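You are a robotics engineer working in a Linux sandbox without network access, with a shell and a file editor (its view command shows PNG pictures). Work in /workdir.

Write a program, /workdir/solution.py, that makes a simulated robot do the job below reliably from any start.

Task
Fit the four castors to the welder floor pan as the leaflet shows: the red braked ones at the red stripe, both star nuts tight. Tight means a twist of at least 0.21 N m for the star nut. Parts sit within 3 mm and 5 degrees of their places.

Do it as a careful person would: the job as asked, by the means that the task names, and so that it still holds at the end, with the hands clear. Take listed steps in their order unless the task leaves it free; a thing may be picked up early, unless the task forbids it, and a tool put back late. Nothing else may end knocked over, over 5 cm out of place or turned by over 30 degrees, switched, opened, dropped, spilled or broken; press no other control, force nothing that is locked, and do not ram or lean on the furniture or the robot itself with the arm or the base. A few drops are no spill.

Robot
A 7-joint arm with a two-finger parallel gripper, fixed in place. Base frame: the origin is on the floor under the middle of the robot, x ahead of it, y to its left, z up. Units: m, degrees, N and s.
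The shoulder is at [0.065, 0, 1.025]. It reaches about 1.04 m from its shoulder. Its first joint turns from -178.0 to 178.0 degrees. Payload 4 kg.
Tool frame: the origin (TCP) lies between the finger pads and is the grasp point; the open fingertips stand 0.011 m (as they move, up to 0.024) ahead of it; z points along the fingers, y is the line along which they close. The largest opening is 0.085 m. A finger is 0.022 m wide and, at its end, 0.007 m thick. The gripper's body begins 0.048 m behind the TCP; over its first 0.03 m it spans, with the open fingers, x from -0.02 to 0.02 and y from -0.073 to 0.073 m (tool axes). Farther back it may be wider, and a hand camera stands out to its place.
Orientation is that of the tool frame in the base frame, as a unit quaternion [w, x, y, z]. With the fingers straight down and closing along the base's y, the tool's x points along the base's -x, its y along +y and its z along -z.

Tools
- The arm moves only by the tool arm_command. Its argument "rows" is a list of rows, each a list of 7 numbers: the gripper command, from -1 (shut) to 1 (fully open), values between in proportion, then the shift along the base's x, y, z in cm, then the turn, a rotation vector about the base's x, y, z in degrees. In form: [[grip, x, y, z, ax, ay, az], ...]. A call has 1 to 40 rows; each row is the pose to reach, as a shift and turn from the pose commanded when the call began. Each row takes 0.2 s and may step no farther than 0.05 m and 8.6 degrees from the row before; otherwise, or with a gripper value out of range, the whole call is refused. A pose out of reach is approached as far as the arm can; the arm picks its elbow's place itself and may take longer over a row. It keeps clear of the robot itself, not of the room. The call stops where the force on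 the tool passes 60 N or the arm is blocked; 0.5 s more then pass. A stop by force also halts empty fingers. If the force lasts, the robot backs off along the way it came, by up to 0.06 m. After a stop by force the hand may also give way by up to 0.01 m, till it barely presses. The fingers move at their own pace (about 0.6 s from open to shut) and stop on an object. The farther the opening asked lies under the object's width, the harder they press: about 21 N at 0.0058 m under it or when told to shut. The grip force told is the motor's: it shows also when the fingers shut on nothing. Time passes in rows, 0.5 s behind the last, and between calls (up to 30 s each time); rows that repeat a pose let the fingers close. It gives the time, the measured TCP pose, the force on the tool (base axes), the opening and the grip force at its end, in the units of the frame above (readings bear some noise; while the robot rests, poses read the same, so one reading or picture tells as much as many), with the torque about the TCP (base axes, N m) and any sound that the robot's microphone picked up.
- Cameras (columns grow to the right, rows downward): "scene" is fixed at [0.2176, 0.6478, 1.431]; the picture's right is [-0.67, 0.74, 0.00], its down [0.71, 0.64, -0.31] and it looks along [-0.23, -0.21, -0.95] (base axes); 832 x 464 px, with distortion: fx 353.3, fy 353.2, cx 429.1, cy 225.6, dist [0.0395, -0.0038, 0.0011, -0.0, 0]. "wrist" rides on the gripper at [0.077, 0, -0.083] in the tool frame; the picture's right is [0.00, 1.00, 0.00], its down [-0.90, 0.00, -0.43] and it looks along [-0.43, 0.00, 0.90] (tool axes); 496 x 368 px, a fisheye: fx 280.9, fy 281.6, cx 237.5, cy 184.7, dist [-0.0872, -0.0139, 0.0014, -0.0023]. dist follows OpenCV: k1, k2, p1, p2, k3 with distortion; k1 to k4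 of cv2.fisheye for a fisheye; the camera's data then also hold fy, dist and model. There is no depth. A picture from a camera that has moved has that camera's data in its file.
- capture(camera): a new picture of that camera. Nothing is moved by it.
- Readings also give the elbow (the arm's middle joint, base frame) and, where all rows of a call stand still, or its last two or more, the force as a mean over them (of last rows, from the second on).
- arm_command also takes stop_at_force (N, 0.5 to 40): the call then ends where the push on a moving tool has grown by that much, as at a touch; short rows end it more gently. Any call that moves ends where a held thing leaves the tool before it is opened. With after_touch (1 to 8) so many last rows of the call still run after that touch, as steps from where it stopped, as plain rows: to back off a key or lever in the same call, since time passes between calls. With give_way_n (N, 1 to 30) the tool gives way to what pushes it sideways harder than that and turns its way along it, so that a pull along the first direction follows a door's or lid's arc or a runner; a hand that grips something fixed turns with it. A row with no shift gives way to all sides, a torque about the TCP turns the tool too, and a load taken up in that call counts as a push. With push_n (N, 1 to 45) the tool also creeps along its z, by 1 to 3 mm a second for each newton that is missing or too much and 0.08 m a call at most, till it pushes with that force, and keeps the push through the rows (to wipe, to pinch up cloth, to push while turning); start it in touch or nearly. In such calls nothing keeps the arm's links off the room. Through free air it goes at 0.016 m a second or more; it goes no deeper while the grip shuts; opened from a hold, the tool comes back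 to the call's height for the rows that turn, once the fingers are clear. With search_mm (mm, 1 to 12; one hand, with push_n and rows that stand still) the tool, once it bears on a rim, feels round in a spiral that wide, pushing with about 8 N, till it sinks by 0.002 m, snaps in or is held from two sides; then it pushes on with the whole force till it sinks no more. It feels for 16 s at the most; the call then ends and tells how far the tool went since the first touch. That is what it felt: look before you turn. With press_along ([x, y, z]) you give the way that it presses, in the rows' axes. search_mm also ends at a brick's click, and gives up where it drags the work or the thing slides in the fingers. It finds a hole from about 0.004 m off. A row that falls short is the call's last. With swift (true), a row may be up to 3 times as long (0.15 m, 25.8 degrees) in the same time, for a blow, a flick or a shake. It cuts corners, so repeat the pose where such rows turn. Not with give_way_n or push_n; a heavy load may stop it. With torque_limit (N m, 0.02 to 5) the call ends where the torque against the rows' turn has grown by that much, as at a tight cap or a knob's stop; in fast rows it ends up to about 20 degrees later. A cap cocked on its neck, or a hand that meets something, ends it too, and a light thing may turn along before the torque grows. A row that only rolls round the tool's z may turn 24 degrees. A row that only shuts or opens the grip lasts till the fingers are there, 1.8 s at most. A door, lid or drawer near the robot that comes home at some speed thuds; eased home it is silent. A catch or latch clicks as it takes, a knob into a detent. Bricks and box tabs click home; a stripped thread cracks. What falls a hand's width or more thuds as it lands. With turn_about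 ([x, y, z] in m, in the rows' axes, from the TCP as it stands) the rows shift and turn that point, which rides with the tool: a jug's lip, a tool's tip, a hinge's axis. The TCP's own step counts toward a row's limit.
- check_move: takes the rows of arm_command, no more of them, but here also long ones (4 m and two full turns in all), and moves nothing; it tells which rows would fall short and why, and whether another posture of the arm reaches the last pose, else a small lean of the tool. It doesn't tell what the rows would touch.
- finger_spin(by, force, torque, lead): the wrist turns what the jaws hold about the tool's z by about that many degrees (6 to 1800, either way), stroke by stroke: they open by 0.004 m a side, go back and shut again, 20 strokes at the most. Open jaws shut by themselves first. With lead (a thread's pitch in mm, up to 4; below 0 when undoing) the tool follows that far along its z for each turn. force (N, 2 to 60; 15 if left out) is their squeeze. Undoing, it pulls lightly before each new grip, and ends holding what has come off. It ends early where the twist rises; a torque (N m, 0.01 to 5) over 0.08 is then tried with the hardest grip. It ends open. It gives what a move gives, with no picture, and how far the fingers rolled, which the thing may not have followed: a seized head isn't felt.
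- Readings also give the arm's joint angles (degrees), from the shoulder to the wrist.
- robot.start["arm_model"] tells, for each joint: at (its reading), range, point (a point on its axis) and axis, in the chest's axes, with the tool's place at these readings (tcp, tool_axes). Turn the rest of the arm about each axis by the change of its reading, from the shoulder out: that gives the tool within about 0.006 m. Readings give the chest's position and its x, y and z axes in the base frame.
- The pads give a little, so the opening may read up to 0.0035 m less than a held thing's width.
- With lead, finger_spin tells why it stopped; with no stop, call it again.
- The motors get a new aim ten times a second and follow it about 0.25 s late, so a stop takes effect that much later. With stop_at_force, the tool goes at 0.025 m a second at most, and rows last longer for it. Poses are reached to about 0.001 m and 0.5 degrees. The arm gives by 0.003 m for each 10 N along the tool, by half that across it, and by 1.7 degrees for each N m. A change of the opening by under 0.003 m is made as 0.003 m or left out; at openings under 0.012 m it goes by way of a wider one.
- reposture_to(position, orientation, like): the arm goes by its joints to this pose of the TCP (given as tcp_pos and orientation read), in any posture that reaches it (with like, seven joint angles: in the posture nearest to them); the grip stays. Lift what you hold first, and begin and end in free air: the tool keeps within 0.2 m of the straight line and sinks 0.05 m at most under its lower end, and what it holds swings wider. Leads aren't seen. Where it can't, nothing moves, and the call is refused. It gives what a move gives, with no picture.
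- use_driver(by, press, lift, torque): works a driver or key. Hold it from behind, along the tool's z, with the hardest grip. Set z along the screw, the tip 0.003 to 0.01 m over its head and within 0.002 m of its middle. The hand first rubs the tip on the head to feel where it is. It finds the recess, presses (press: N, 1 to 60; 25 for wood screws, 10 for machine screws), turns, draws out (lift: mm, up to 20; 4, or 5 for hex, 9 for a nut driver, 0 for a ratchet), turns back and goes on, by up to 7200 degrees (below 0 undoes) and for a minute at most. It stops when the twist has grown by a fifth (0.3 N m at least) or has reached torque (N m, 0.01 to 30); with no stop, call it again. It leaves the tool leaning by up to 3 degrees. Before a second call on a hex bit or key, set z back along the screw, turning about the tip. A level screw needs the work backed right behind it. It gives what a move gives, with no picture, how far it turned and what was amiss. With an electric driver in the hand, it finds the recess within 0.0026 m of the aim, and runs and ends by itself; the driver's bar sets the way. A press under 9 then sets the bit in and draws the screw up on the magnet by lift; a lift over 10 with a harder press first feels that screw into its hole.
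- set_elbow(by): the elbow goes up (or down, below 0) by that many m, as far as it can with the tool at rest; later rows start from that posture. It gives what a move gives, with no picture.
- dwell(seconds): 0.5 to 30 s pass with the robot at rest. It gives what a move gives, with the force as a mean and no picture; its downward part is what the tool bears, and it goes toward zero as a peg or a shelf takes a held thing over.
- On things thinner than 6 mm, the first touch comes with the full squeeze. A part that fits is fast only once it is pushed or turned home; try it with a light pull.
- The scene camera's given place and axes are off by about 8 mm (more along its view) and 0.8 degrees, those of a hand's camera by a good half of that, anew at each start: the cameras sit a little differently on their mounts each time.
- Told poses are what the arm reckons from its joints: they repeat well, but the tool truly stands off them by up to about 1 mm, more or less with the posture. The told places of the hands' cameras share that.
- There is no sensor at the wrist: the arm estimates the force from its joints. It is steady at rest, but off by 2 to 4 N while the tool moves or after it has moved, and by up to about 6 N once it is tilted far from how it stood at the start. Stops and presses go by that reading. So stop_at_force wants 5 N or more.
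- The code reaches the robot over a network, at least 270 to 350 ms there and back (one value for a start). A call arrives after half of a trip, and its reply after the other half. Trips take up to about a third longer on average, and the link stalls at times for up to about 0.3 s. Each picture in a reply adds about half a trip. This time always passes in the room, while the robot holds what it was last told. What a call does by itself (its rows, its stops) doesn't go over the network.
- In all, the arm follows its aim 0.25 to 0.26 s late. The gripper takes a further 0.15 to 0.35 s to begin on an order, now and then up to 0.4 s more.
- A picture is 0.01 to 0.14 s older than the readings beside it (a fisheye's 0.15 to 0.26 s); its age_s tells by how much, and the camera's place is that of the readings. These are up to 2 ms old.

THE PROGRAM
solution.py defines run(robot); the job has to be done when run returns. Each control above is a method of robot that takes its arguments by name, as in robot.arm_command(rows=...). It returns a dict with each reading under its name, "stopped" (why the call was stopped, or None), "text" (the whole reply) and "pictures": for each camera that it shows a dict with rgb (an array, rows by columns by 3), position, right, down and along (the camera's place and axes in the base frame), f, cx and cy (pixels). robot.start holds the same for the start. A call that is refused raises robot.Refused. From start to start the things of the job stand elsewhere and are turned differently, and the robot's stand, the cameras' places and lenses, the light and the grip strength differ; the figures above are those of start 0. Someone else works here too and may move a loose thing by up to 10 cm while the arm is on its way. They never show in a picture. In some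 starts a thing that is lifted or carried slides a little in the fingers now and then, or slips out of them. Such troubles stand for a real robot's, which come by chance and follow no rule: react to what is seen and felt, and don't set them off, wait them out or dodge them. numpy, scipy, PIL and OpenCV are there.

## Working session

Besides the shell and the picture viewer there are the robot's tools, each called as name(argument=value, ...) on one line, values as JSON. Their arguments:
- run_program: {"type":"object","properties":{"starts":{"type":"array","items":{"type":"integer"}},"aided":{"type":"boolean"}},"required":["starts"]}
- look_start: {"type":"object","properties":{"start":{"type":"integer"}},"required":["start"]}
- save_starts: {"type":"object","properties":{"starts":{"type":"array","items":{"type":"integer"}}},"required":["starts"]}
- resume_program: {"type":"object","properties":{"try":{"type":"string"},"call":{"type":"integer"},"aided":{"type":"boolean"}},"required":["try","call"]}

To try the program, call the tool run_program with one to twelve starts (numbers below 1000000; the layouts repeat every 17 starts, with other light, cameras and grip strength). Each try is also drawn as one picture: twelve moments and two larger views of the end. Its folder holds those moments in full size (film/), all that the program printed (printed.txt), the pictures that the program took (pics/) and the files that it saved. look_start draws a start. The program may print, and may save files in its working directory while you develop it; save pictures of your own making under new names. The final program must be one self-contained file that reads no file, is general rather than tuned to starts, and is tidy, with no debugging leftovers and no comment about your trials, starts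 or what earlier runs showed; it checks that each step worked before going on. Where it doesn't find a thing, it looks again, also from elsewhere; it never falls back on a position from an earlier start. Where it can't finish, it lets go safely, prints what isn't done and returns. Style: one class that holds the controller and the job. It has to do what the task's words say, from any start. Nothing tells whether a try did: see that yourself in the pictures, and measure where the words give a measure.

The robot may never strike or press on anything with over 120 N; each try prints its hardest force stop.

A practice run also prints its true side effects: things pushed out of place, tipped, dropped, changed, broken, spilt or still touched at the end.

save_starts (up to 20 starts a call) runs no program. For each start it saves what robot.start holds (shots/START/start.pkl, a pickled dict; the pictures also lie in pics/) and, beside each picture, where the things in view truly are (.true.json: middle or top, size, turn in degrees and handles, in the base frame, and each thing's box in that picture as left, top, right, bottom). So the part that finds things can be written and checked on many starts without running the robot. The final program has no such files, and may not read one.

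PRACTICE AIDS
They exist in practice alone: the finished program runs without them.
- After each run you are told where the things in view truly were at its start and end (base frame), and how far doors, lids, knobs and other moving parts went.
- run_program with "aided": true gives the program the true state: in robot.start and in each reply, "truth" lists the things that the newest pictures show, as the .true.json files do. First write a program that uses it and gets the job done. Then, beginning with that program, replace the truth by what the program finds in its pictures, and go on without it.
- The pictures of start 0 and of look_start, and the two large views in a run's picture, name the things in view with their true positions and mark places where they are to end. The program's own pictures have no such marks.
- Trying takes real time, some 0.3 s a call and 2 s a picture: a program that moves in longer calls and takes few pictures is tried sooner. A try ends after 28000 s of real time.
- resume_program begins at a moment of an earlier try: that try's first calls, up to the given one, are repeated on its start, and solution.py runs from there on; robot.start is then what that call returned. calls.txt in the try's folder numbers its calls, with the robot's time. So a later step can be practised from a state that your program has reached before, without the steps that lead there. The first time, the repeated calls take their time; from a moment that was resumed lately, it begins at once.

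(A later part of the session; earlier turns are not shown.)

run_program(starts=[283,284,285,286,287,288,289,290,291,295])

```text
start 283: the program ran to its end; ended at 1588 s after 715 calls; force stops 0; side effects: none; picture: runs/077_start283/film.png
truly, at the start (base frame, m): welder floor pan middle [0.353, 0.523, 0.756], turned -144.0 degrees; braked castor middle [0.504, 0.402, 0.732], turned 16.0 degrees; braked castor middle [0.099, 0.597, 0.732], turned -177.0 degrees; clamp bar middle [0.088, 0.446, 0.739], turned 50.0 degrees; wide washer middle [0.225, 0.358, 0.746], turned -44.0 degrees; plain castor middle [0.239, 0.739, 0.732], turned 178.0 degrees; plain castor middle [0.573, 0.507, 0.732], turned 24.0 degrees; clamp bar middle [0.566, 0.271, 0.739], turned 156.0 degrees; wide washer middle [0.267, 0.318, 0.746], turned -44.0 degrees; star nut middle [0.138, 0.381, 0.736], turned 165.0 degrees; star nut middle [0.431, 0.303, 0.736], turned 100.0 degrees; washer rest middle [0.246, 0.338, 0.737], turned -44.0 degrees; braked castor wheel middle [0.517, 0.406, 0.771], turned to -0.0 degrees (shut 0.0, open 360.0); braked castor fork middle [0.508, 0.403, 0.752], turned to 0.0 degrees (shut 0.0, open 360.0); braked castor pedal middle [0.537, 0.412, 0.742], turned to -0.0 degrees (shut 0.0, open 24.0); plain castor wheel middle [0.586, 0.513, 0.771], turned to -0.0 degrees (shut 0.0, open 360.0)
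truly, at the end (base frame, m): welder floor pan middle [0.354, 0.523, 0.756], turned -144.0 degrees; braked castor middle [0.388, 0.63, 0.752], turned 126.0 degrees; braked castor middle [0.465, 0.523, 0.752], turned -54.0 degrees; clamp bar middle [0.282, 0.471, 0.76], turned 36.0 degrees; plain castor middle [0.32, 0.417, 0.752], turned -54.0 degrees; plain castor middle [0.242, 0.523, 0.752], turned 126.0 degrees; clamp bar middle [0.426, 0.576, 0.76], turned -144.0 degrees; star nut middle [0.427, 0.576, 0.778], turned 152.0 degrees; star nut middle [0.281, 0.47, 0.778], turned 82.0 degrees; braked castor wheel middle [0.473, 0.512, 0.791], turned to -0.3 degrees (shut 0.0, open 360.0); braked castor wheel middle [0.379, 0.64, 0.791], turned to -2.3 degrees (shut 0.0, open 360.0); braked castor fork middle [0.468, 0.519, 0.772], turned to -0.8 degrees (shut 0.0, open 360.0); braked castor fork middle [0.385, 0.633, 0.772], turned to 2.6 degrees (shut 0.0, open 360.0); braked castor pedal middle [0.366, 0.656, 0.762], turned to -0.0 degrees (shut 0.0, open 24.0); plain castor wheel middle [0.328, 0.405, 0.791], turned to -38.6 degrees (shut 0.0, open 360.0); plain castor wheel middle [0.234, 0.535, 0.791], turned to -1.1 degrees (shut 0.0, open 360.0)
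truly, parts that move: braked castor wheel turns from 0 (shut) to 360 (open) degrees: -0 at the start, -1.7 to -0 on the way, 0 at the end; braked castor fork turns from 0 (shut) to 360 (open) degrees: 0 at the start, -0.6 to 2.7 on the way, -0.6 at the end; braked castor pedal turns from 0 (shut) to 24 (open) degrees: -0 at the start, -0 to -0 on the way, -0 at the end; plain castor wheel turns from 0 (shut) to 360 (open) degrees: -0 at the start, -38.5 to 21.9 on the way, -38.5 at the end; braked castor wheel turns from 0 (shut) to 360 (open) degrees: -0 at the start, -0 to -0 on the way, -0 at the end; braked castor wheel turns from 0 (shut) to 360 (open) degrees: -0 at the start, -0 to -0 on the way, -0 at the end; plain castor fork turns from 0 (shut) to 360 (open) degrees: 0 at the start, -0.2 to 17.5 on the way, -0.2 at the end; braked castor fork turns from 0 (shut) to 360 (open) degrees: 0 at the start, 0 to 0 on the way, 0 at the end
Setback after 192 s: the braked castor left the fingers
Setback after 414 s: the arm did not get through (stopped in row 6: the held thing left the tool; the commanded pose is now the measured one)
Done: all four castors are fitted and both nuts are tight.

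start 284: the program ran to its end; ended at 1808 s after 793 calls; force stops 0; side effects: none; picture: runs/077_start284/film.png
truly, at the start (base frame, m): welder floor pan middle [0.379, 0.41, 0.756], turned -39.0 degrees; braked castor middle [0.438, 0.185, 0.732], turned 179.0 degrees; braked castor middle [0.118, 0.446, 0.732], turned -50.0 degrees; clamp bar middle [0.042, 0.509, 0.739], turned -8.0 degrees; wide washer middle [0.191, 0.364, 0.746], turned -35.0 degrees; plain castor middle [0.145, 0.585, 0.732], turned -106.0 degrees; plain castor middle [0.582, 0.306, 0.732], turned 6.0 degrees; clamp bar middle [0.452, 0.062, 0.739], turned -91.0 degrees; wide washer middle [0.239, 0.33, 0.746], turned -35.0 degrees; star nut middle [0.107, 0.347, 0.736], turned -130.0 degrees; star nut middle [0.312, 0.211, 0.736], turned -161.0 degrees; braked castor wheel middle [0.127, 0.435, 0.771], turned to -0.0 degrees (shut 0.0, open 360.0); braked castor fork middle [0.122, 0.442, 0.752], turned to 0.0 degrees (shut 0.0, open 360.0); braked castor pedal middle [0.14, 0.42, 0.742], turned to -0.0 degrees (shut 0.0, open 24.0); plain castor wheel middle [0.141, 0.572, 0.771], turned to -0.0 degrees (shut 0.0, open 360.0); brass outlet guide middle [0.017, 0.594, 0.746], turned 45.0 degrees
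truly, at the end (base frame, m): welder floor pan middle [0.381, 0.41, 0.756], turned -39.0 degrees; braked castor middle [0.27, 0.417, 0.752], turned -129.0 degrees; braked castor middle [0.354, 0.518, 0.752], turned 51.0 degrees; clamp bar middle [0.313, 0.467, 0.76], turned -39.0 degrees; plain castor middle [0.409, 0.303, 0.752], turned -129.0 degrees; plain castor middle [0.493, 0.404, 0.752], turned 51.0 degrees; clamp bar middle [0.451, 0.353, 0.76], turned -40.0 degrees; star nut middle [0.312, 0.468, 0.778], turned -112.0 degrees; star nut middle [0.451, 0.353, 0.778], turned -144.0 degrees; plain castor wheel middle [0.405, 0.289, 0.791], turned to -3.6 degrees (shut 0.0, open 360.0); plain castor wheel middle [0.502, 0.415, 0.791], turned to -0.2 degrees (shut 0.0, open 360.0); plain castor fork middle [0.408, 0.298, 0.772], turned to 21.7 degrees (shut 0.0, open 360.0); plain castor fork middle [0.496, 0.408, 0.772], turned to -0.4 degrees (shut 0.0, open 360.0); braked castor wheel middle [0.268, 0.403, 0.791], turned to -4.0 degrees (shut 0.0, open 360.0); braked castor wheel middle [0.363, 0.529, 0.791], turned to -0.8 degrees (shut 0.0, open 360.0); braked castor fork middle [0.269, 0.412, 0.772], turned to 28.2 degrees (shut 0.0, open 360.0)
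truly, parts that move: braked castor wheel turns from 0 (shut) to 360 (open) degrees: -0 at the start, -4.3 to 0.1 on the way, -4 at the end; braked castor fork turns from 0 (shut) to 360 (open) degrees: 0 at the start, -0.2 to 28.2 on the way, 28.2 at the end; braked castor pedal turns from 0 (shut) to 24 (open) degrees: -0 at the start, -0 to -0 on the way, -0 at the end; plain castor wheel turns from 0 (shut) to 360 (open) degrees: -0 at the start, -5.8 to 1 on the way, -3.3 at the end; braked castor wheel turns from 0 (shut) to 360 (open) degrees: -0 at the start, -0 to -0 on the way, -0 at the end; braked castor wheel turns from 0 (shut) to 360 (open) degrees: -0 at the start, -0 to -0 on the way, -0 at the end; plain castor fork turns from 0 (shut) to 360 (open) degrees: 0 at the start, -0.2 to 33.7 on the way, 21.7 at the end; braked castor pedal turns from 0 (shut) to 24 (open) degrees: -0 at the start, -0 to -0 on the way, -0 at the end
Setback after 301 s: the plain castor left the fingers
Setback after 646 s: the clamp bar does not sit in its place
Done: all four castors are fitted and both nuts are tight.

start 285: the program ran to its end; ended at 1391 s after 634 calls; force stops 0; side effects: none; picture: runs/077_start285/film.png
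truly, at the start (base frame, m): welder floor pan middle [0.399, 0.557, 0.756], turned -48.0 degrees; braked castor middle [0.519, 0.277, 0.732], turned -17.0 degrees; braked castor middle [0.188, 0.602, 0.732], turned 142.0 degrees; clamp bar middle [0.083, 0.63, 0.739], turned -155.0 degrees; wide washer middle [0.236, 0.427, 0.746], turned -37.0 degrees; plain castor middle [0.234, 0.717, 0.732], turned -23.0 degrees; plain castor middle [0.669, 0.506, 0.732], turned -23.0 degrees; clamp bar middle [0.429, 0.19, 0.739], turned 81.0 degrees; wide washer middle [0.282, 0.392, 0.746], turned -37.0 degrees; star nut middle [0.158, 0.49, 0.736], turned -52.0 degrees; star nut middle [0.426, 0.344, 0.736], turned -155.0 degrees; braked castor wheel middle [0.532, 0.273, 0.771], turned to -0.0 degrees (shut 0.0, open 360.0); braked castor fork middle [0.523, 0.276, 0.752], turned to 0.0 degrees (shut 0.0, open 360.0); braked castor pedal middle [0.551, 0.267, 0.742], turned to -0.0 degrees (shut 0.0, open 24.0); washer rest middle [0.259, 0.409, 0.737], turned -37.0 degrees
truly, at the end (base frame, m): welder floor pan middle [0.399, 0.557, 0.756], turned -48.0 degrees; braked castor middle [0.388, 0.668, 0.752], turned 42.0 degrees; braked castor middle [0.29, 0.58, 0.752], turned -138.0 degrees; clamp bar middle [0.339, 0.624, 0.76], turned 132.0 degrees; plain castor middle [0.41, 0.447, 0.752], turned -138.0 degrees; plain castor middle [0.508, 0.535, 0.752], turned 42.0 degrees; clamp bar middle [0.459, 0.49, 0.76], turned -47.0 degrees; star nut middle [0.339, 0.624, 0.778], turned -67.0 degrees; star nut middle [0.459, 0.49, 0.778], turned -178.0 degrees; braked castor wheel middle [0.28, 0.571, 0.791], turned to -0.4 degrees (shut 0.0, open 360.0); braked castor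 fork middle [0.287, 0.577, 0.772], turned to 1.2 degrees (shut 0.0, open 360.0); braked castor wheel middle [0.398, 0.678, 0.791], turned to -0.2 degrees (shut 0.0, open 360.0); braked castor pedal middle [0.265, 0.557, 0.762], turned to -0.0 degrees (shut 0.0, open 24.0); braked castor fork middle [0.392, 0.672, 0.772], turned to 0.8 degrees (shut 0.0, open 360.0); braked castor pedal middle [0.413, 0.692, 0.762], turned to -0.0 degrees (shut 0.0, open 24.0); plain castor wheel middle [0.4, 0.437, 0.791], turned to -113.7 degrees (shut 0.0, open 360.0)
truly, parts that move: braked castor wheel turns from 0 (shut) to 360 (open) degrees: -0 at the start, -0.3 to 0.2 on the way, -0.3 at the end; braked castor fork turns from 0 (shut) to 360 (open) degrees: 0 at the start, 0 to 1.1 on the way, 1.1 at the end; braked castor pedal turns from 0 (shut) to 24 (open) degrees: -0 at the start, -0 to -0 on the way, -0 at the end; plain castor wheel turns from 0 (shut) to 360 (open) degrees: -0 at the start, -113.7 to 21.9 on the way, -113.7 at the end; plain castor fork turns from 0 (shut) to 360 (open) degrees: 0 at the start, -0.8 to 0 on the way, -0.8 at the end; braked castor wheel turns from 0 (shut) to 360 (open) degrees: -0 at the start, -0 to -0 on the way, -0 at the end; braked castor fork turns from 0 (shut) to 360 (open) degrees: 0 at the start, 0 to 0 on the way, 0 at the end; braked castor wheel turns from 0 (shut) to 360 (open) degrees: -0 at the start, -0 to -0 on the way, -0 at the end
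Done: all four castors are fitted and both nuts are tight.

start 286: the program ran to its end; ended at 1365 s after 613 calls; force stops 0; side effects: none; picture: runs/077_start286/film.png
truly, at the start (base frame, m): welder floor pan middle [0.318, 0.459, 0.756], turned 47.0 degrees; braked castor middle [0.381, 0.278, 0.732], turned -49.0 degrees; braked castor middle [0.099, 0.533, 0.732], turned -77.0 degrees; clamp bar middle [0.175, 0.702, 0.739], turned 59.0 degrees; wide washer middle [0.203, 0.317, 0.746], turned -49.0 degrees; plain castor middle [0.176, 0.59, 0.732], turned 29.0 degrees; plain castor middle [0.498, 0.203, 0.732], turned 21.0 degrees; clamp bar middle [0.507, 0.338, 0.739], turned 140.0 degrees; wide washer middle [0.241, 0.273, 0.746], turned -49.0 degrees; star nut middle [0.131, 0.391, 0.736], turned 145.0 degrees; star nut middle [0.303, 0.23, 0.736], turned 77.0 degrees; braked castor wheel middle [0.39, 0.267, 0.771], turned to -0.0 degrees (shut 0.0, open 360.0); braked castor fork middle [0.384, 0.274, 0.752], turned to 0.0 degrees (shut 0.0, open 360.0); washer rest middle [0.222, 0.295, 0.737], turned -49.0 degrees; plain castor wheel middle [0.511, 0.208, 0.771], turned to -0.0 degrees (shut 0.0, open 360.0); plain castor fork middle [0.502, 0.205, 0.752], turned to 0.0 degrees (shut 0.0, open 360.0)
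truly, at the end (base frame, m): welder floor pan middle [0.318, 0.459, 0.756], turned 47.0 degrees; braked castor middle [0.208, 0.438, 0.752], turned 137.0 degrees; braked castor middle [0.305, 0.348, 0.752], turned -43.0 degrees; clamp bar middle [0.38, 0.525, 0.76], turned 48.0 degrees; plain castor middle [0.427, 0.48, 0.752], turned -43.0 degrees; plain castor middle [0.331, 0.57, 0.752], turned 137.0 degrees; clamp bar middle [0.257, 0.394, 0.76], turned -133.0 degrees; star nut middle [0.379, 0.525, 0.778], turned 81.0 degrees; star nut middle [0.257, 0.393, 0.778], turned 60.0 degrees; plain castor wheel middle [0.321, 0.579, 0.791], turned to 0.2 degrees (shut 0.0, open 360.0); plain castor wheel middle [0.437, 0.47, 0.791], turned to -0.1 degrees (shut 0.0, open 360.0); plain castor fork middle [0.328, 0.573, 0.772], turned to 0.0 degrees (shut 0.0, open 360.0); plain castor fork middle [0.431, 0.477, 0.772], turned to -0.6 degrees (shut 0.0, open 360.0); braked castor wheel middle [0.315, 0.339, 0.791], turned to -0.0 degrees (shut 0.0, open 360.0); braked castor wheel middle [0.198, 0.448, 0.791], turned to -0.4 degrees (shut 0.0, open 360.0); braked castor fork middle [0.308, 0.345, 0.772], turned to 1.3 degrees (shut 0.0, open 360.0)
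truly, parts that move: braked castor wheel turns from 0 (shut) to 360 (open) degrees: -0 at the start, -0.6 to 0.2 on the way, -0 at the end; braked castor fork turns from 0 (shut) to 360 (open) degrees: 0 at the start, -2.1 to 1.6 on the way, 1.3 at the end; plain castor wheel turns from 0 (shut) to 360 (open) degrees: -0 at the start, -0 to 0.2 on the way, 0.2 at the end; plain castor fork turns from 0 (shut) to 360 (open) degrees: 0 at the start, -0.5 to 0 on the way, -0.3 at the end; braked castor pedal turns from 0 (shut) to 24 (open) degrees: -0 at the start, -0 to -0 on the way, -0 at the end; braked castor wheel turns from 0 (shut) to 360 (open) degrees: -0 at the start, -0 to -0 on the way, -0 at the end; braked castor wheel turns from 0 (shut) to 360 (open) degrees: -0 at the start, -0 to -0 on the way, 0 at the end; braked castor wheel turns from 0 (shut) to 360 (open) degrees: 0.2 at the start, 0.2 to 0.2 on the way, 0.2 at the end
Done: all four castors are fitted and both nuts are tight.

start 287: the program ran to its end; ended at 1458 s after 664 calls; force stops 0; side effects: none; picture: runs/077_start287/film.png
truly, at the start (base frame, m): welder floor pan middle [0.354, 0.534, 0.756], turned -46.0 degrees; braked castor middle [0.489, 0.307, 0.732], turned 21.0 degrees; braked castor middle [0.206, 0.771, 0.732], turned 153.0 degrees; clamp bar middle [0.103, 0.621, 0.739], turned -80.0 degrees; wide washer middle [0.243, 0.403, 0.746], turned -62.0 degrees; plain castor middle [0.29, 0.814, 0.732], turned 140.0 degrees; plain castor middle [0.535, 0.416, 0.732], turned -168.0 degrees; clamp bar middle [0.456, 0.233, 0.739], turned 41.0 degrees; wide washer middle [0.27, 0.352, 0.746], turned -62.0 degrees; star nut middle [0.101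, 0.501, 0.736], turned -123.0 degrees; star nut middle [0.363, 0.282, 0.736], turned -27.0 degrees; washer rest middle [0.257, 0.378, 0.737], turned -62.0 degrees; brass outlet guide middle [0.017, 0.735, 0.746], turned 45.0 degrees; braked castor wheel middle [0.194, 0.777, 0.771], turned to -0.0 degrees (shut 0.0, open 360.0); braked castor fork middle [0.202, 0.773, 0.752], turned to 0.0 degrees (shut 0.0, open 360.0); braked castor pedal middle [0.176, 0.787, 0.742], turned to -0.0 degrees (shut 0.0, open 24.0)
truly, at the end (base frame, m): welder floor pan middle [0.354, 0.535, 0.756], turned -46.0 degrees; braked castor middle [0.339, 0.645, 0.752], turned 44.0 degrees; braked castor middle [0.244, 0.554, 0.752], turned -136.0 degrees; clamp bar middle [0.416, 0.47, 0.76], turned -45.0 degrees; plain castor middle [0.463, 0.515, 0.752], turned 44.0 degrees; plain castor middle [0.368, 0.425, 0.752], turned -136.0 degrees; clamp bar middle [0.291, 0.599, 0.76], turned 134.0 degrees; star nut middle [0.292, 0.6, 0.778], turned -108.0 degrees; star nut middle [0.416, 0.47, 0.778], turned -11.0 degrees; plain castor wheel middle [0.358, 0.415, 0.791], turned to -1.4 degrees (shut 0.0, open 360.0); plain castor wheel middle [0.474, 0.525, 0.791], turned to -1.5 degrees (shut 0.0, open 360.0); plain castor fork middle [0.365, 0.421, 0.772], turned to 0.8 degrees (shut 0.0, open 360.0); plain castor fork middle [0.467, 0.519, 0.772], turned to -0.5 degrees (shut 0.0, open 360.0); braked castor wheel middle [0.234, 0.545, 0.791], turned to -102.9 degrees (shut 0.0, open 360.0); braked castor wheel middle [0.35, 0.655, 0.791], turned to -1.5 degrees (shut 0.0, open 360.0); braked castor fork middle [0.343, 0.649, 0.772], turned to -0.0 degrees (shut 0.0, open 360.0)
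truly, parts that move: braked castor wheel turns from 0 (shut) to 360 (open) degrees: -0 at the start, -104 to 14.8 on the way, -0.4 at the end; braked castor fork turns from 0 (shut) to 360 (open) degrees: 0 at the start, -0.4 to 0.9 on the way, -0 at the end; braked castor pedal turns from 0 (shut) to 24 (open) degrees: -0 at the start, -0 to -0 on the way, -0 at the end; plain castor wheel turns from 0 (shut) to 360 (open) degrees: -0 at the start, -0.7 to 20.2 on the way, -0.7 at the end; plain castor fork turns from 0 (shut) to 360 (open) degrees: 0 at the start, -0.3 to 0.7 on the way, 0.6 at the end; braked castor wheel turns from 0 (shut) to 360 (open) degrees: -0 at the start, -0 to -0 on the way, -0 at the end; braked castor wheel turns from 0 (shut) to 360 (open) degrees: -0 at the start, -0 to -0 on the way, -0 at the end; braked castor wheel turns from 0 (shut) to 360 (open) degrees: 0.1 at the start, 0.1 to 0.1 on the way, 0.1 at the end
Setback after 445 s: the clamp bar is not where it was
Done: all four castors are fitted and both nuts are tight.

start 288: the program ran to its end; ended at 1392 s after 622 calls; force stops 0; side effects: none; picture: runs/077_start288/film.png
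truly, at the start (base frame, m): welder floor pan middle [0.404, 0.449, 0.756], turned 43.0 degrees; braked castor middle [0.432, 0.25, 0.732], turned 164.0 degrees; braked castor middle [0.215, 0.597, 0.732], turned -118.0 degrees; clamp bar middle [0.053, 0.538, 0.739], turned 64.0 degrees; wide washer middle [0.168, 0.411, 0.746], turned -31.0 degrees; plain castor middle [0.257, 0.732, 0.732], turned -131.0 degrees; plain castor middle [0.609, 0.363, 0.732], turned -164.0 degrees; clamp bar middle [0.497, 0.164, 0.739], turned -75.0 degrees; wide washer middle [0.218, 0.382, 0.746], turned -31.0 degrees; star nut middle [0.082, 0.419, 0.736], turned 68.0 degrees; star nut middle [0.285, 0.169, 0.736], turned -149.0 degrees; braked castor wheel middle [0.208, 0.585, 0.771], turned to -0.0 degrees (shut 0.0, open 360.0); washer rest middle [0.193, 0.397, 0.737], turned -31.0 degrees; braked castor pedal middle [0.199, 0.567, 0.742], turned to -0.0 degrees (shut 0.0, open 24.0); braked castor fork middle [0.212, 0.593, 0.752], turned to 0.0 degrees (shut 0.0, open 360.0); plain castor wheel middle [0.248, 0.721, 0.771], turned to -0.0 degrees (shut 0.0, open 360.0)
truly, at the end (base frame, m): welder floor pan middle [0.405, 0.449, 0.756], turned 43.0 degrees; braked castor middle [0.294, 0.435, 0.752], turned 134.0 degrees; braked castor middle [0.385, 0.34, 0.752], turned -47.0 degrees; clamp bar middle [0.339, 0.388, 0.76], turned 43.0 degrees; plain castor middle [0.424, 0.559, 0.752], turned 133.0 degrees; plain castor middle [0.515, 0.463, 0.752], turned -47.0 degrees; clamp bar middle [0.47, 0.511, 0.76], turned -137.0 degrees; star nut middle [0.339, 0.387, 0.778], turned -17.0 degrees; star nut middle [0.47, 0.511, 0.778], turned 171.0 degrees; plain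 castor wheel middle [0.525, 0.453, 0.791], turned to -0.0 degrees (shut 0.0, open 360.0); plain castor wheel middle [0.415, 0.569, 0.791], turned to -0.1 degrees (shut 0.0, open 360.0); plain castor fork middle [0.518, 0.46, 0.772], turned to 0.5 degrees (shut 0.0, open 360.0); plain castor fork middle [0.421, 0.562, 0.772], turned to 0.2 degrees (shut 0.0, open 360.0); castor base leaflet middle [0.547, 0.686, 0.863], turned -44.0 degrees; braked castor wheel middle [0.394, 0.33, 0.791], turned to -0.2 degrees (shut 0.0, open 360.0); braked castor wheel middle [0.284, 0.445, 0.791], turned to -0.3 degrees (shut 0.0, open 360.0)
truly, parts that move: braked castor wheel turns from 0 (shut) to 360 (open) degrees: -0 at the start, -0.2 to -0 on the way, -0.2 at the end; braked castor pedal turns from 0 (shut) to 24 (open) degrees: -0 at the start, -0 to -0 on the way, -0 at the end; braked castor fork turns from 0 (shut) to 360 (open) degrees: 0 at the start, -0.4 to 0.7 on the way, 0.7 at the end; plain castor wheel turns from 0 (shut) to 360 (open) degrees: -0 at the start, -0 to 0.4 on the way, 0 at the end; braked castor wheel turns from 0 (shut) to 360 (open) degrees: -0 at the start, -0 to -0 on the way, -0 at the end; braked castor wheel turns from 0 (shut) to 360 (open) degrees: -0 at the start, -0 to -0 on the way, -0 at the end; braked castor fork turns from 0 (shut) to 360 (open) degrees: 0 at the start, 0 to 0 on the way, 0 at the end; braked castor fork turns from 0 (shut) to 360 (open) degrees: 0 at the start, -0.4 to 0 on the way, -0.4 at the end
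Done: all four castors are fitted and both nuts are tight.

start 289: the program ran to its end; ended at 1416 s after 625 calls; force stops 0; side effects: none; picture: runs/077_start289/film.png
truly, at the start (base frame, m): welder floor pan middle [0.388, 0.551, 0.756], turned -45.0 degrees; braked castor middle [0.461, 0.359, 0.732], turned 81.0 degrees; braked castor middle [0.162, 0.685, 0.732], turned 103.0 degrees; clamp bar middle [0.06, 0.649, 0.739], turned 19.0 degrees; wide washer middle [0.267, 0.418, 0.746], turned -42.0 degrees; plain castor middle [0.255, 0.704, 0.732], turned -146.0 degrees; plain castor middle [0.578, 0.386, 0.732], turned -19.0 degrees; clamp bar middle [0.382, 0.256, 0.739], turned -171.0 degrees; wide washer middle [0.311, 0.38, 0.746], turned -42.0 degrees; star nut middle [0.12, 0.563, 0.736], turned 61.0 degrees; star nut middle [0.271, 0.324, 0.736], turned -121.0 degrees; washer rest middle [0.289, 0.399, 0.737], turned -42.0 degrees; braked castor wheel middle [0.463, 0.373, 0.771], turned to -0.0 degrees (shut 0.0, open 360.0); braked castor wheel middle [0.159, 0.699, 0.771], turned to -0.0 degrees (shut 0.0, open 360.0); plain castor wheel middle [0.243, 0.696, 0.771], turned to -0.0 degrees (shut 0.0, open 360.0); braked castor fork middle [0.161, 0.69, 0.752], turned to 0.0 degrees (shut 0.0, open 360.0)
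truly, at the end (base frame, m): welder floor pan middle [0.389, 0.55, 0.756], turned -46.0 degrees; braked castor middle [0.373, 0.661, 0.752], turned 45.0 degrees; braked castor middle [0.279, 0.569, 0.752], turned -136.0 degrees; clamp bar middle [0.326, 0.615, 0.76], turned -45.0 degrees; plain castor middle [0.405, 0.44, 0.752], turned -135.0 degrees; plain castor middle [0.499, 0.532, 0.752], turned 45.0 degrees; clamp bar middle [0.452, 0.487, 0.76], turned 135.0 degrees; star nut middle [0.326, 0.614, 0.778], turned 70.0 degrees; star nut middle [0.452, 0.486, 0.778], turned -114.0 degrees; plain castor wheel middle [0.395, 0.43, 0.791], turned to -0.5 degrees (shut 0.0, open 360.0); plain castor wheel middle [0.509, 0.542, 0.791], turned to -0.6 degrees (shut 0.0, open 360.0); plain castor fork middle [0.401, 0.436, 0.772], turned to 0.6 degrees (shut 0.0, open 360.0); plain castor fork middle [0.503, 0.536, 0.772], turned to 0.2 degrees (shut 0.0, open 360.0); braked castor wheel middle [0.269, 0.559, 0.791], turned to -87.1 degrees (shut 0.0, open 360.0); braked castor wheel middle [0.383, 0.671, 0.791], turned to -1.2 degrees (shut 0.0, open 360.0); braked castor fork middle [0.275, 0.565, 0.772], turned to 0.3 degrees (shut 0.0, open 360.0)
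truly, parts that move: braked castor wheel turns from 0 (shut) to 360 (open) degrees: -0 at the start, -0 to -0 on the way, -0 at the end; braked castor wheel turns from 0 (shut) to 360 (open) degrees: -0 at the start, -0 to -0 on the way, -0 at the end; plain castor wheel turns from 0 (shut) to 360 (open) degrees: -0 at the start, -0.2 to -0 on the way, -0.2 at the end; braked castor fork turns from 0 (shut) to 360 (open) degrees: 0 at the start, -0.5 to 0.4 on the way, 0.3 at the end; braked castor wheel turns from 0 (shut) to 360 (open) degrees: -0 at the start, -88.2 to 15.9 on the way, -1.2 at the end; plain castor fork turns from 0 (shut) to 360 (open) degrees: 0 at the start, -0.1 to 0.3 on the way, 0.3 at the end; braked castor pedal turns from 0 (shut) to 24 (open) degrees: -0 at the start, -0 to -0 on the way, -0 at the end; braked castor fork turns from 0 (shut) to 360 (open) degrees: -0.1 at the start, -0.1 to -0.1 on the way, -0.1 at the end
Done: all four castors are fitted and both nuts are tight.

start 290: the program ran to its end; ended at 1326 s after 585 calls; force stops 0; side effects: none; picture: runs/077_start290/film.png
truly, at the start (base frame, m): welder floor pan middle [0.311, 0.513, 0.756], turned -49.0 degrees; braked castor middle [0.438, 0.366, 0.732], turned -150.0 degrees; braked castor middle [0.068, 0.612, 0.732], turned -106.0 degrees; clamp bar middle [0.169, 0.707, 0.739], turned 52.0 degrees; wide washer middle [0.179, 0.387, 0.746], turned -36.0 degrees; plain castor middle [0.242, 0.741, 0.732], turned -124.0 degrees; plain castor middle [0.514, 0.407, 0.732], turned 20.0 degrees; clamp bar middle [0.441, 0.194, 0.739], turned 179.0 degrees; wide washer middle [0.225, 0.353, 0.746], turned -36.0 degrees; star nut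 middle [0.083, 0.443, 0.736], turned 51.0 degrees; star nut middle [0.388, 0.28, 0.736], turned -24.0 degrees; braked castor wheel middle [0.064, 0.599, 0.771], turned to -0.0 degrees (shut 0.0, open 360.0); braked castor pedal middle [0.058, 0.579, 0.742], turned to -0.0 degrees (shut 0.0, open 24.0); braked castor fork middle [0.066, 0.607, 0.752], turned to 0.0 degrees (shut 0.0, open 360.0); brass outlet guide middle [-0.019, 0.7, 0.746], turned 45.0 degrees; washer rest middle [0.202, 0.37, 0.737], turned -36.0 degrees
truly, at the end (base frame, m): welder floor pan middle [0.31, 0.508, 0.756], turned -50.0 degrees; braked castor middle [0.202, 0.535, 0.752], turned -140.0 degrees; braked castor middle [0.303, 0.619, 0.752], turned 40.0 degrees; clamp bar middle [0.252, 0.577, 0.76], turned -50.0 degrees; plain castor middle [0.317, 0.397, 0.752], turned -140.0 degrees; plain castor middle [0.419, 0.482, 0.752], turned 40.0 degrees; clamp bar middle [0.368, 0.44, 0.76], turned 130.0 degrees; star nut middle [0.368, 0.439, 0.778], turned 44.0 degrees; star nut middle [0.252, 0.577, 0.778], turned -28.0 degrees; plain castor wheel middle [0.306, 0.388, 0.791], turned to -3.5 degrees (shut 0.0, open 360.0); plain castor wheel middle [0.429, 0.491, 0.791], turned to -0.2 degrees (shut 0.0, open 360.0); plain castor fork middle [0.313, 0.394, 0.772], turned to -1.4 degrees (shut 0.0, open 360.0); plain castor fork middle [0.422, 0.485, 0.772], turned to 0.1 degrees (shut 0.0, open 360.0); braked castor wheel middle [0.191, 0.526, 0.791], turned to 0.3 degrees (shut 0.0, open 360.0); braked castor wheel middle [0.313, 0.628, 0.791], turned to -2.2 degrees (shut 0.0, open 360.0); braked castor fork middle [0.198, 0.532, 0.772], turned to 0.7 degrees (shut 0.0, open 360.0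)
truly, parts that move: braked castor wheel turns from 0 (shut) to 360 (open) degrees: -0 at the start, -0.7 to 0.3 on the way, 0.3 at the end; braked castor pedal turns from 0 (shut) to 24 (open) degrees: -0 at the start, -0 to -0 on the way, -0 at the end; braked castor fork turns from 0 (shut) to 360 (open) degrees: 0 at the start, 0 to 1.2 on the way, 0.7 at the end; braked castor wheel turns from 0 (shut) to 360 (open) degrees: -0 at the start, -0 to -0 on the way, -0 at the end; braked castor wheel turns from 0 (shut) to 360 (open) degrees: -0 at the start, -0 to -0 on the way, -0 at the end; plain castor wheel turns from 0 (shut) to 360 (open) degrees: -0 at the start, -2.3 to 0.1 on the way, -2.3 at the end; plain castor fork turns from 0 (shut) to 360 (open) degrees: 0 at the start, -1.2 to 0.1 on the way, -1.2 at the end; braked castor wheel turns from 0 (shut) to 360 (open) degrees: 0 at the start, 0 to 0 on the way, 0 at the end
Done: all four castors are fitted and both nuts are tight.

start 291: the program ran to its end; ended at 1314 s after 589 calls; force stops 0; side effects: none; picture: runs/077_start291/film.png
truly, at the start (base frame, m): welder floor pan middle [0.326, 0.466, 0.756], turned -44.0 degrees; braked castor middle [0.379, 0.226, 0.732], turned 32.0 degrees; braked castor middle [0.17, 0.584, 0.732], turned -47.0 degrees; clamp bar middle [0.095, 0.744, 0.739], turned 142.0 degrees; wide washer middle [0.171, 0.421, 0.746], turned -43.0 degrees; plain castor middle [0.371, 0.678, 0.732], turned 115.0 degrees; plain castor middle [0.617, 0.365, 0.732], turned -133.0 degrees; clamp bar middle [0.456, 0.576, 0.739], turned -137.0 degrees; wide washer middle [0.213, 0.381, 0.746], turned -43.0 degrees; star nut middle [0.067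, 0.482, 0.736], turned -167.0 degrees; star nut middle [0.29, 0.295, 0.736], turned -157.0 degrees; braked castor wheel middle [0.18, 0.574, 0.771], turned to -0.0 degrees (shut 0.0, open 360.0); washer rest middle [0.192, 0.401, 0.737], turned -43.0 degrees; braked castor fork middle [0.174, 0.58, 0.752], turned to 0.0 degrees (shut 0.0, open 360.0); braked castor pedal middle [0.194, 0.559, 0.742], turned to -0.0 degrees (shut 0.0, open 24.0); braked castor wheel middle [0.391, 0.234, 0.771], turned to -0.0 degrees (shut 0.0, open 360.0)
truly, at the end (base frame, m): welder floor pan middle [0.326, 0.466, 0.756], turned -44.0 degrees; braked castor middle [0.307, 0.576, 0.752], turned 46.0 degrees; braked castor middle [0.215, 0.482, 0.752], turned -134.0 degrees; clamp bar middle [0.39, 0.404, 0.76], turned 135.0 degrees; plain castor middle [0.436, 0.451, 0.752], turned 46.0 degrees; plain castor middle [0.344, 0.357, 0.752], turned -134.0 degrees; clamp bar middle [0.261, 0.53, 0.76], turned 136.0 degrees; star nut middle [0.261, 0.529, 0.778], turned 177.0 degrees; star nut middle [0.39, 0.403, 0.778], turned 96.0 degrees; plain castor wheel middle [0.334, 0.347, 0.791], turned to -0.8 degrees (shut 0.0, open 360.0); plain castor wheel middle [0.446, 0.461, 0.791], turned to -0.8 degrees (shut 0.0, open 360.0); plain castor fork middle [0.34, 0.353, 0.772], turned to -0.4 degrees (shut 0.0, open 360.0); plain castor fork middle [0.44, 0.454, 0.772], turned to -0.4 degrees (shut 0.0, open 360.0); braked castor wheel middle [0.206, 0.472, 0.791], turned to 0.3 degrees (shut 0.0, open 360.0); braked castor wheel middle [0.317, 0.586, 0.791], turned to -1.9 degrees (shut 0.0, open 360.0); braked castor fork middle [0.212, 0.478, 0.772], turned to 0.3 degrees (shut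 0.0, open 360.0)
truly, parts that move: braked castor wheel turns from 0 (shut) to 360 (open) degrees: -0 at the start, -0.2 to -0 on the way, -0.2 at the end; braked castor fork turns from 0 (shut) to 360 (open) degrees: 0 at the start, -0.3 to 0.5 on the way, 0.3 at the end; braked castor pedal turns from 0 (shut) to 24 (open) degrees: -0 at the start, -0 to -0 on the way, -0 at the end; braked castor wheel turns from 0 (shut) to 360 (open) degrees: -0 at the start, -0 to -0 on the way, -0 at the end; braked castor wheel turns from 0 (shut) to 360 (open) degrees: -0 at the start, -0.4 to 0.3 on the way, 0.3 at the end; plain castor wheel turns from 0 (shut) to 360 (open) degrees: -0 at the start, -0 to 0.2 on the way, -0 at the end; plain castor fork turns from 0 (shut) to 360 (open) degrees: 0 at the start, -0.6 to 0.2 on the way, -0.5 at the end; braked castor pedal turns from 0 (shut) to 24 (open) degrees: -0 at the start, -0 to -0 on the way, -0 at the end
Done: all four castors are fitted and both nuts are tight.

start 295: the program ran to its end; ended at 1281 s after 574 calls; force stops 0; side effects: none; picture: runs/077_start295/film.png
truly, at the start (base frame, m): welder floor pan middle [0.364, 0.478, 0.756], turned 132.0 degrees; braked castor middle [0.503, 0.299, 0.732], turned -166.0 degrees; braked castor middle [0.216, 0.626, 0.732], turned 174.0 degrees; clamp bar middle [0.187, 0.454, 0.739], turned 55.0 degrees; wide washer middle [0.22, 0.374, 0.746], turned -45.0 degrees; plain castor middle [0.29, 0.769, 0.732], turned 98.0 degrees; plain castor middle [0.629, 0.364, 0.732], turned 155.0 degrees; clamp bar middle [0.384, 0.235, 0.739], turned -80.0 degrees; wide washer middle [0.261, 0.333, 0.746], turned -45.0 degrees; star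 nut middle [0.142, 0.405, 0.736], turned -27.0 degrees; star nut middle [0.326, 0.297, 0.736], turned 37.0 degrees; washer rest middle [0.24, 0.354, 0.737], turned -45.0 degrees; braked castor wheel middle [0.489, 0.295, 0.771], turned to -0.0 degrees (shut 0.0, open 360.0); braked castor pedal middle [0.469, 0.291, 0.742], turned to -0.0 degrees (shut 0.0, open 24.0); braked castor fork middle [0.498, 0.297, 0.752], turned to 0.0 degrees (shut 0.0, open 360.0); plain castor wheel middle [0.617, 0.369, 0.771], turned to -0.0 degrees (shut 0.0, open 360.0)
truly, at the end (base frame, m): welder floor pan middle [0.364, 0.478, 0.756], turned 132.0 degrees; braked castor middle [0.376, 0.367, 0.752], turned -138.0 degrees; braked castor middle [0.474, 0.456, 0.752], turned 42.0 degrees; clamp bar middle [0.425, 0.411, 0.76], turned 133.0 degrees; plain castor middle [0.352, 0.589, 0.752], turned 42.0 degrees; plain castor middle [0.255, 0.5, 0.752], turned -138.0 degrees; clamp bar middle [0.304, 0.544, 0.76], turned -47.0 degrees; star nut middle [0.425, 0.411, 0.778], turned -78.0 degrees; star nut middle [0.303, 0.544, 0.778], turned -15.0 degrees; plain castor wheel middle [0.245, 0.491, 0.791], turned to -1.1 degrees (shut 0.0, open 360.0); plain castor wheel middle [0.362, 0.598, 0.791], turned to -1.0 degrees (shut 0.0, open 360.0); plain castor fork middle [0.251, 0.497, 0.772], turned to -0.3 degrees (shut 0.0, open 360.0); plain castor fork middle [0.355, 0.592, 0.772], turned to 0.8 degrees (shut 0.0, open 360.0); braked castor wheel middle [0.366, 0.358, 0.791], turned to -1.0 degrees (shut 0.0, open 360.0); braked castor wheel middle [0.484, 0.465, 0.791], turned to -0.3 degrees (shut 0.0, open 360.0); braked castor fork middle [0.372, 0.364, 0.772], turned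 to 0.5 degrees (shut 0.0, open 360.0)
truly, parts that move: braked castor wheel turns from 0 (shut) to 360 (open) degrees: -0 at the start, -1 to -0 on the way, -1 at the end; braked castor pedal turns from 0 (shut) to 24 (open) degrees: -0 at the start, -0 to -0 on the way, -0 at the end; braked castor fork turns from 0 (shut) to 360 (open) degrees: 0 at the start, -1.2 to 0.5 on the way, 0.5 at the end; plain castor wheel turns from 0 (shut) to 360 (open) degrees: -0 at the start, -0.3 to -0 on the way, -0.3 at the end; braked castor wheel turns from 0 (shut) to 360 (open) degrees: -0 at the start, -0 to -0 on the way, -0 at the end; braked castor wheel turns from 0 (shut) to 360 (open) degrees: -0 at the start, -0 to -0 on the way, -0 at the end; plain castor fork turns from 0 (shut) to 360 (open) degrees: 0 at the start, -0.4 to 1 on the way, -0.4 at the end; braked castor wheel turns from 0 (shut) to 360 (open) degrees: -0 at the start, -1 to -0 on the way, -1 at the end
Done: all four castors are fitted and both nuts are tight.
```

```bash
cd /workdir; cmp solution.py runs/077_start295/solution.py && echo "solution.py is the file that ran"; grep -nE "open\(|pickle|truth|imwrite|base64|start [0-9]" solution.py; grep -c "^class " solution.py; awk 'length>120' solution.py | wc -l
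python - <<'EOF'
import numpy as np
# pan; braked x2; plain x2; bars x2; nuts x2  (x, y in mm, yaw) copied from the true end states of run 077
D={283:[(354,523,-144),(388,630,126),(465,523,-54),(320,417,-54),(242,523,126),(282,471,36),(426,576,-144),(427,576),(281,470)],
284:[(381,410,-39),(270,417,-129),(354,518,51),(409,303,-129),(493,404,51),(313,467,-39),(451,353,-40),(312,468),(451,353)],
285:[(399,557,-48),(388,668,42),(290,580,-138),(410,447,-138),(508,535,42),(339,624,132),(459,490,-47),(339,624),(459,490)],
286:[(318,459,47),(208,438,137),(305,348,-43),(427,480,-43),(331,570,137),(380,525,48),(257,394,-133),(379,525),(257,393)],
287:[(354,535,-46),(339,645,44),(244,554,-136),(463,515,44),(368,425,-136),(416,470,-45),(291,599,134),(292,600),(416,470)],
288:[(405,449,43),(294,435,134),(385,340,-47),(424,559,133),(515,463,-47),(339,388,43),(470,511,-137),(339,387),(470,511)],
289:[(389,550,-46),(373,661,45),(279,569,-136),(405,440,-135),(499,532,45),(326,615,-45),(452,487,135),(326,614),(452,486)],
290:[(310,508,-50),(202,535,-140),(303,619,40),(317,397,-140),(419,482,40),(252,577,-50),(368,440,130),(368,439),(252,577)],
291:[(326,466,-44),(307,576,46),(215,482,-134),(436,451,46),(344,357,-134),(390,404,135),(261,530,136),(261,529),(390,403)],
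295:[(364,478,132),(376,367,-138),(474,456,42),(352,589,42),(255,500,-138),(425,411,133),(304,544,-47),(425,411),(303,544)]}
for k,(pan,*parts) in D.items():
    a=np.radians(pan[2]); R=np.array([[np.cos(a),np.sin(a)],[-np.sin(a),np.cos(a)]]); d=[];t=[]
    for i,p in enumerate(parts):
        x,y=R@(np.array(p[:2])-pan[:2])
        gx,gy=((-90 if i<2 else 90),66*np.sign(y)) if i<4 else (90*np.sign(x),0)
        d.append(np.hypot(x-gx,y-gy))
        if i<4: t.append(abs((p[2]-pan[2]-90*np.sign(y)+180)%360-180))
        elif i<6: t.append(abs((p[2]-pan[2]+90)%180-90))
    print(k,'worst %.1f mm, %.0f deg'%(max(d),max(t)))
EOF
```

```text
solution.py is the file that ran
1
0
283 worst 1.2 mm, 0 deg
284 worst 2.0 mm, 1 deg
285 worst 1.1 mm, 1 deg
286 worst 0.9 mm, 1 deg
287 worst 1.5 mm, 1 deg
288 worst 1.8 mm, 1 deg
289 worst 1.8 mm, 1 deg
290 worst 1.0 mm, 0 deg
291 worst 1.5 mm, 1 deg
295 worst 1.2 mm, 1 deg
```

View /workdir/runs/077_start284/film.png

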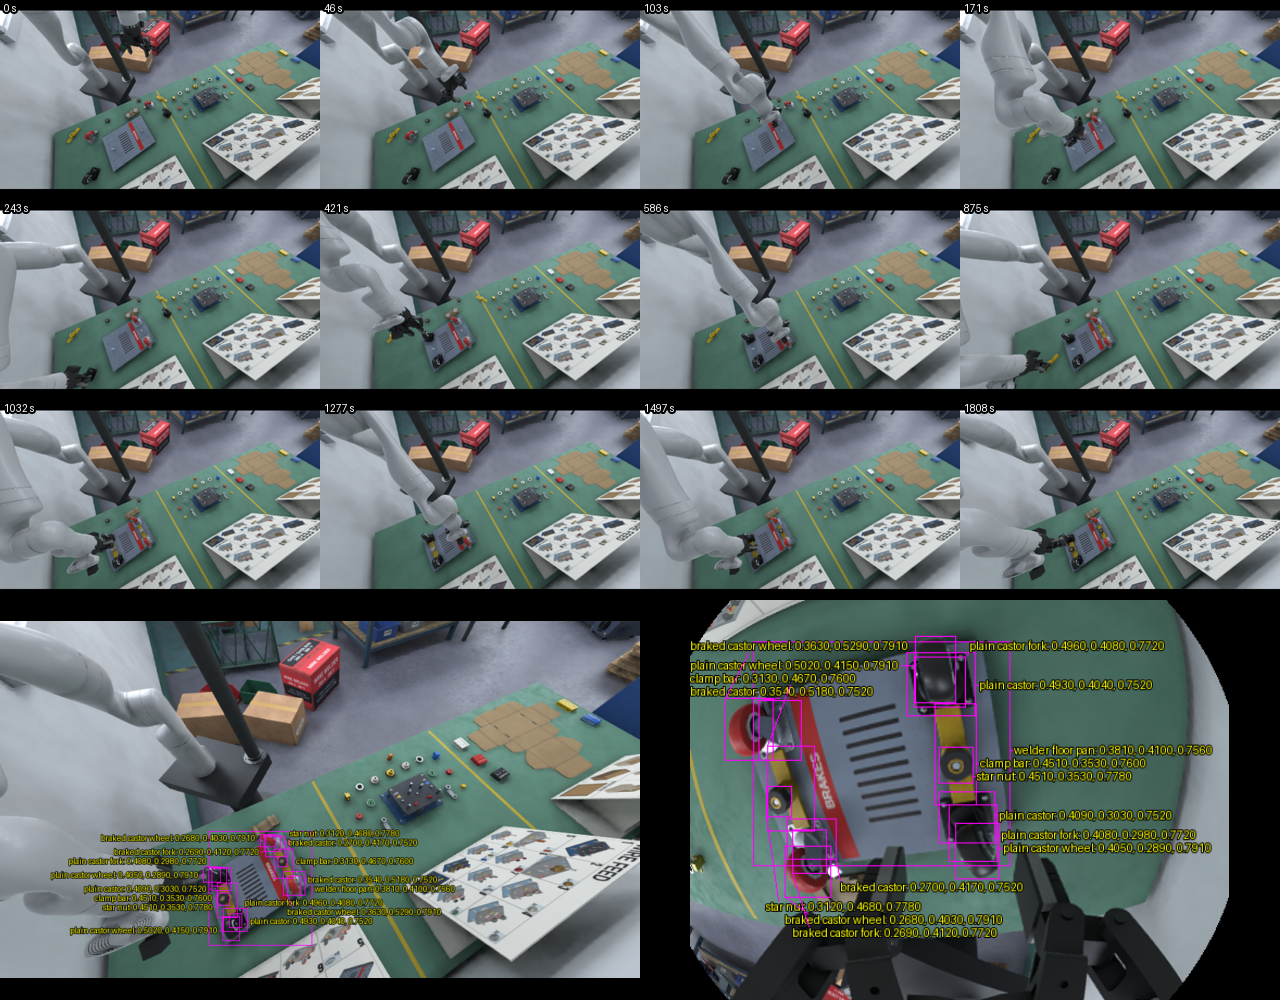

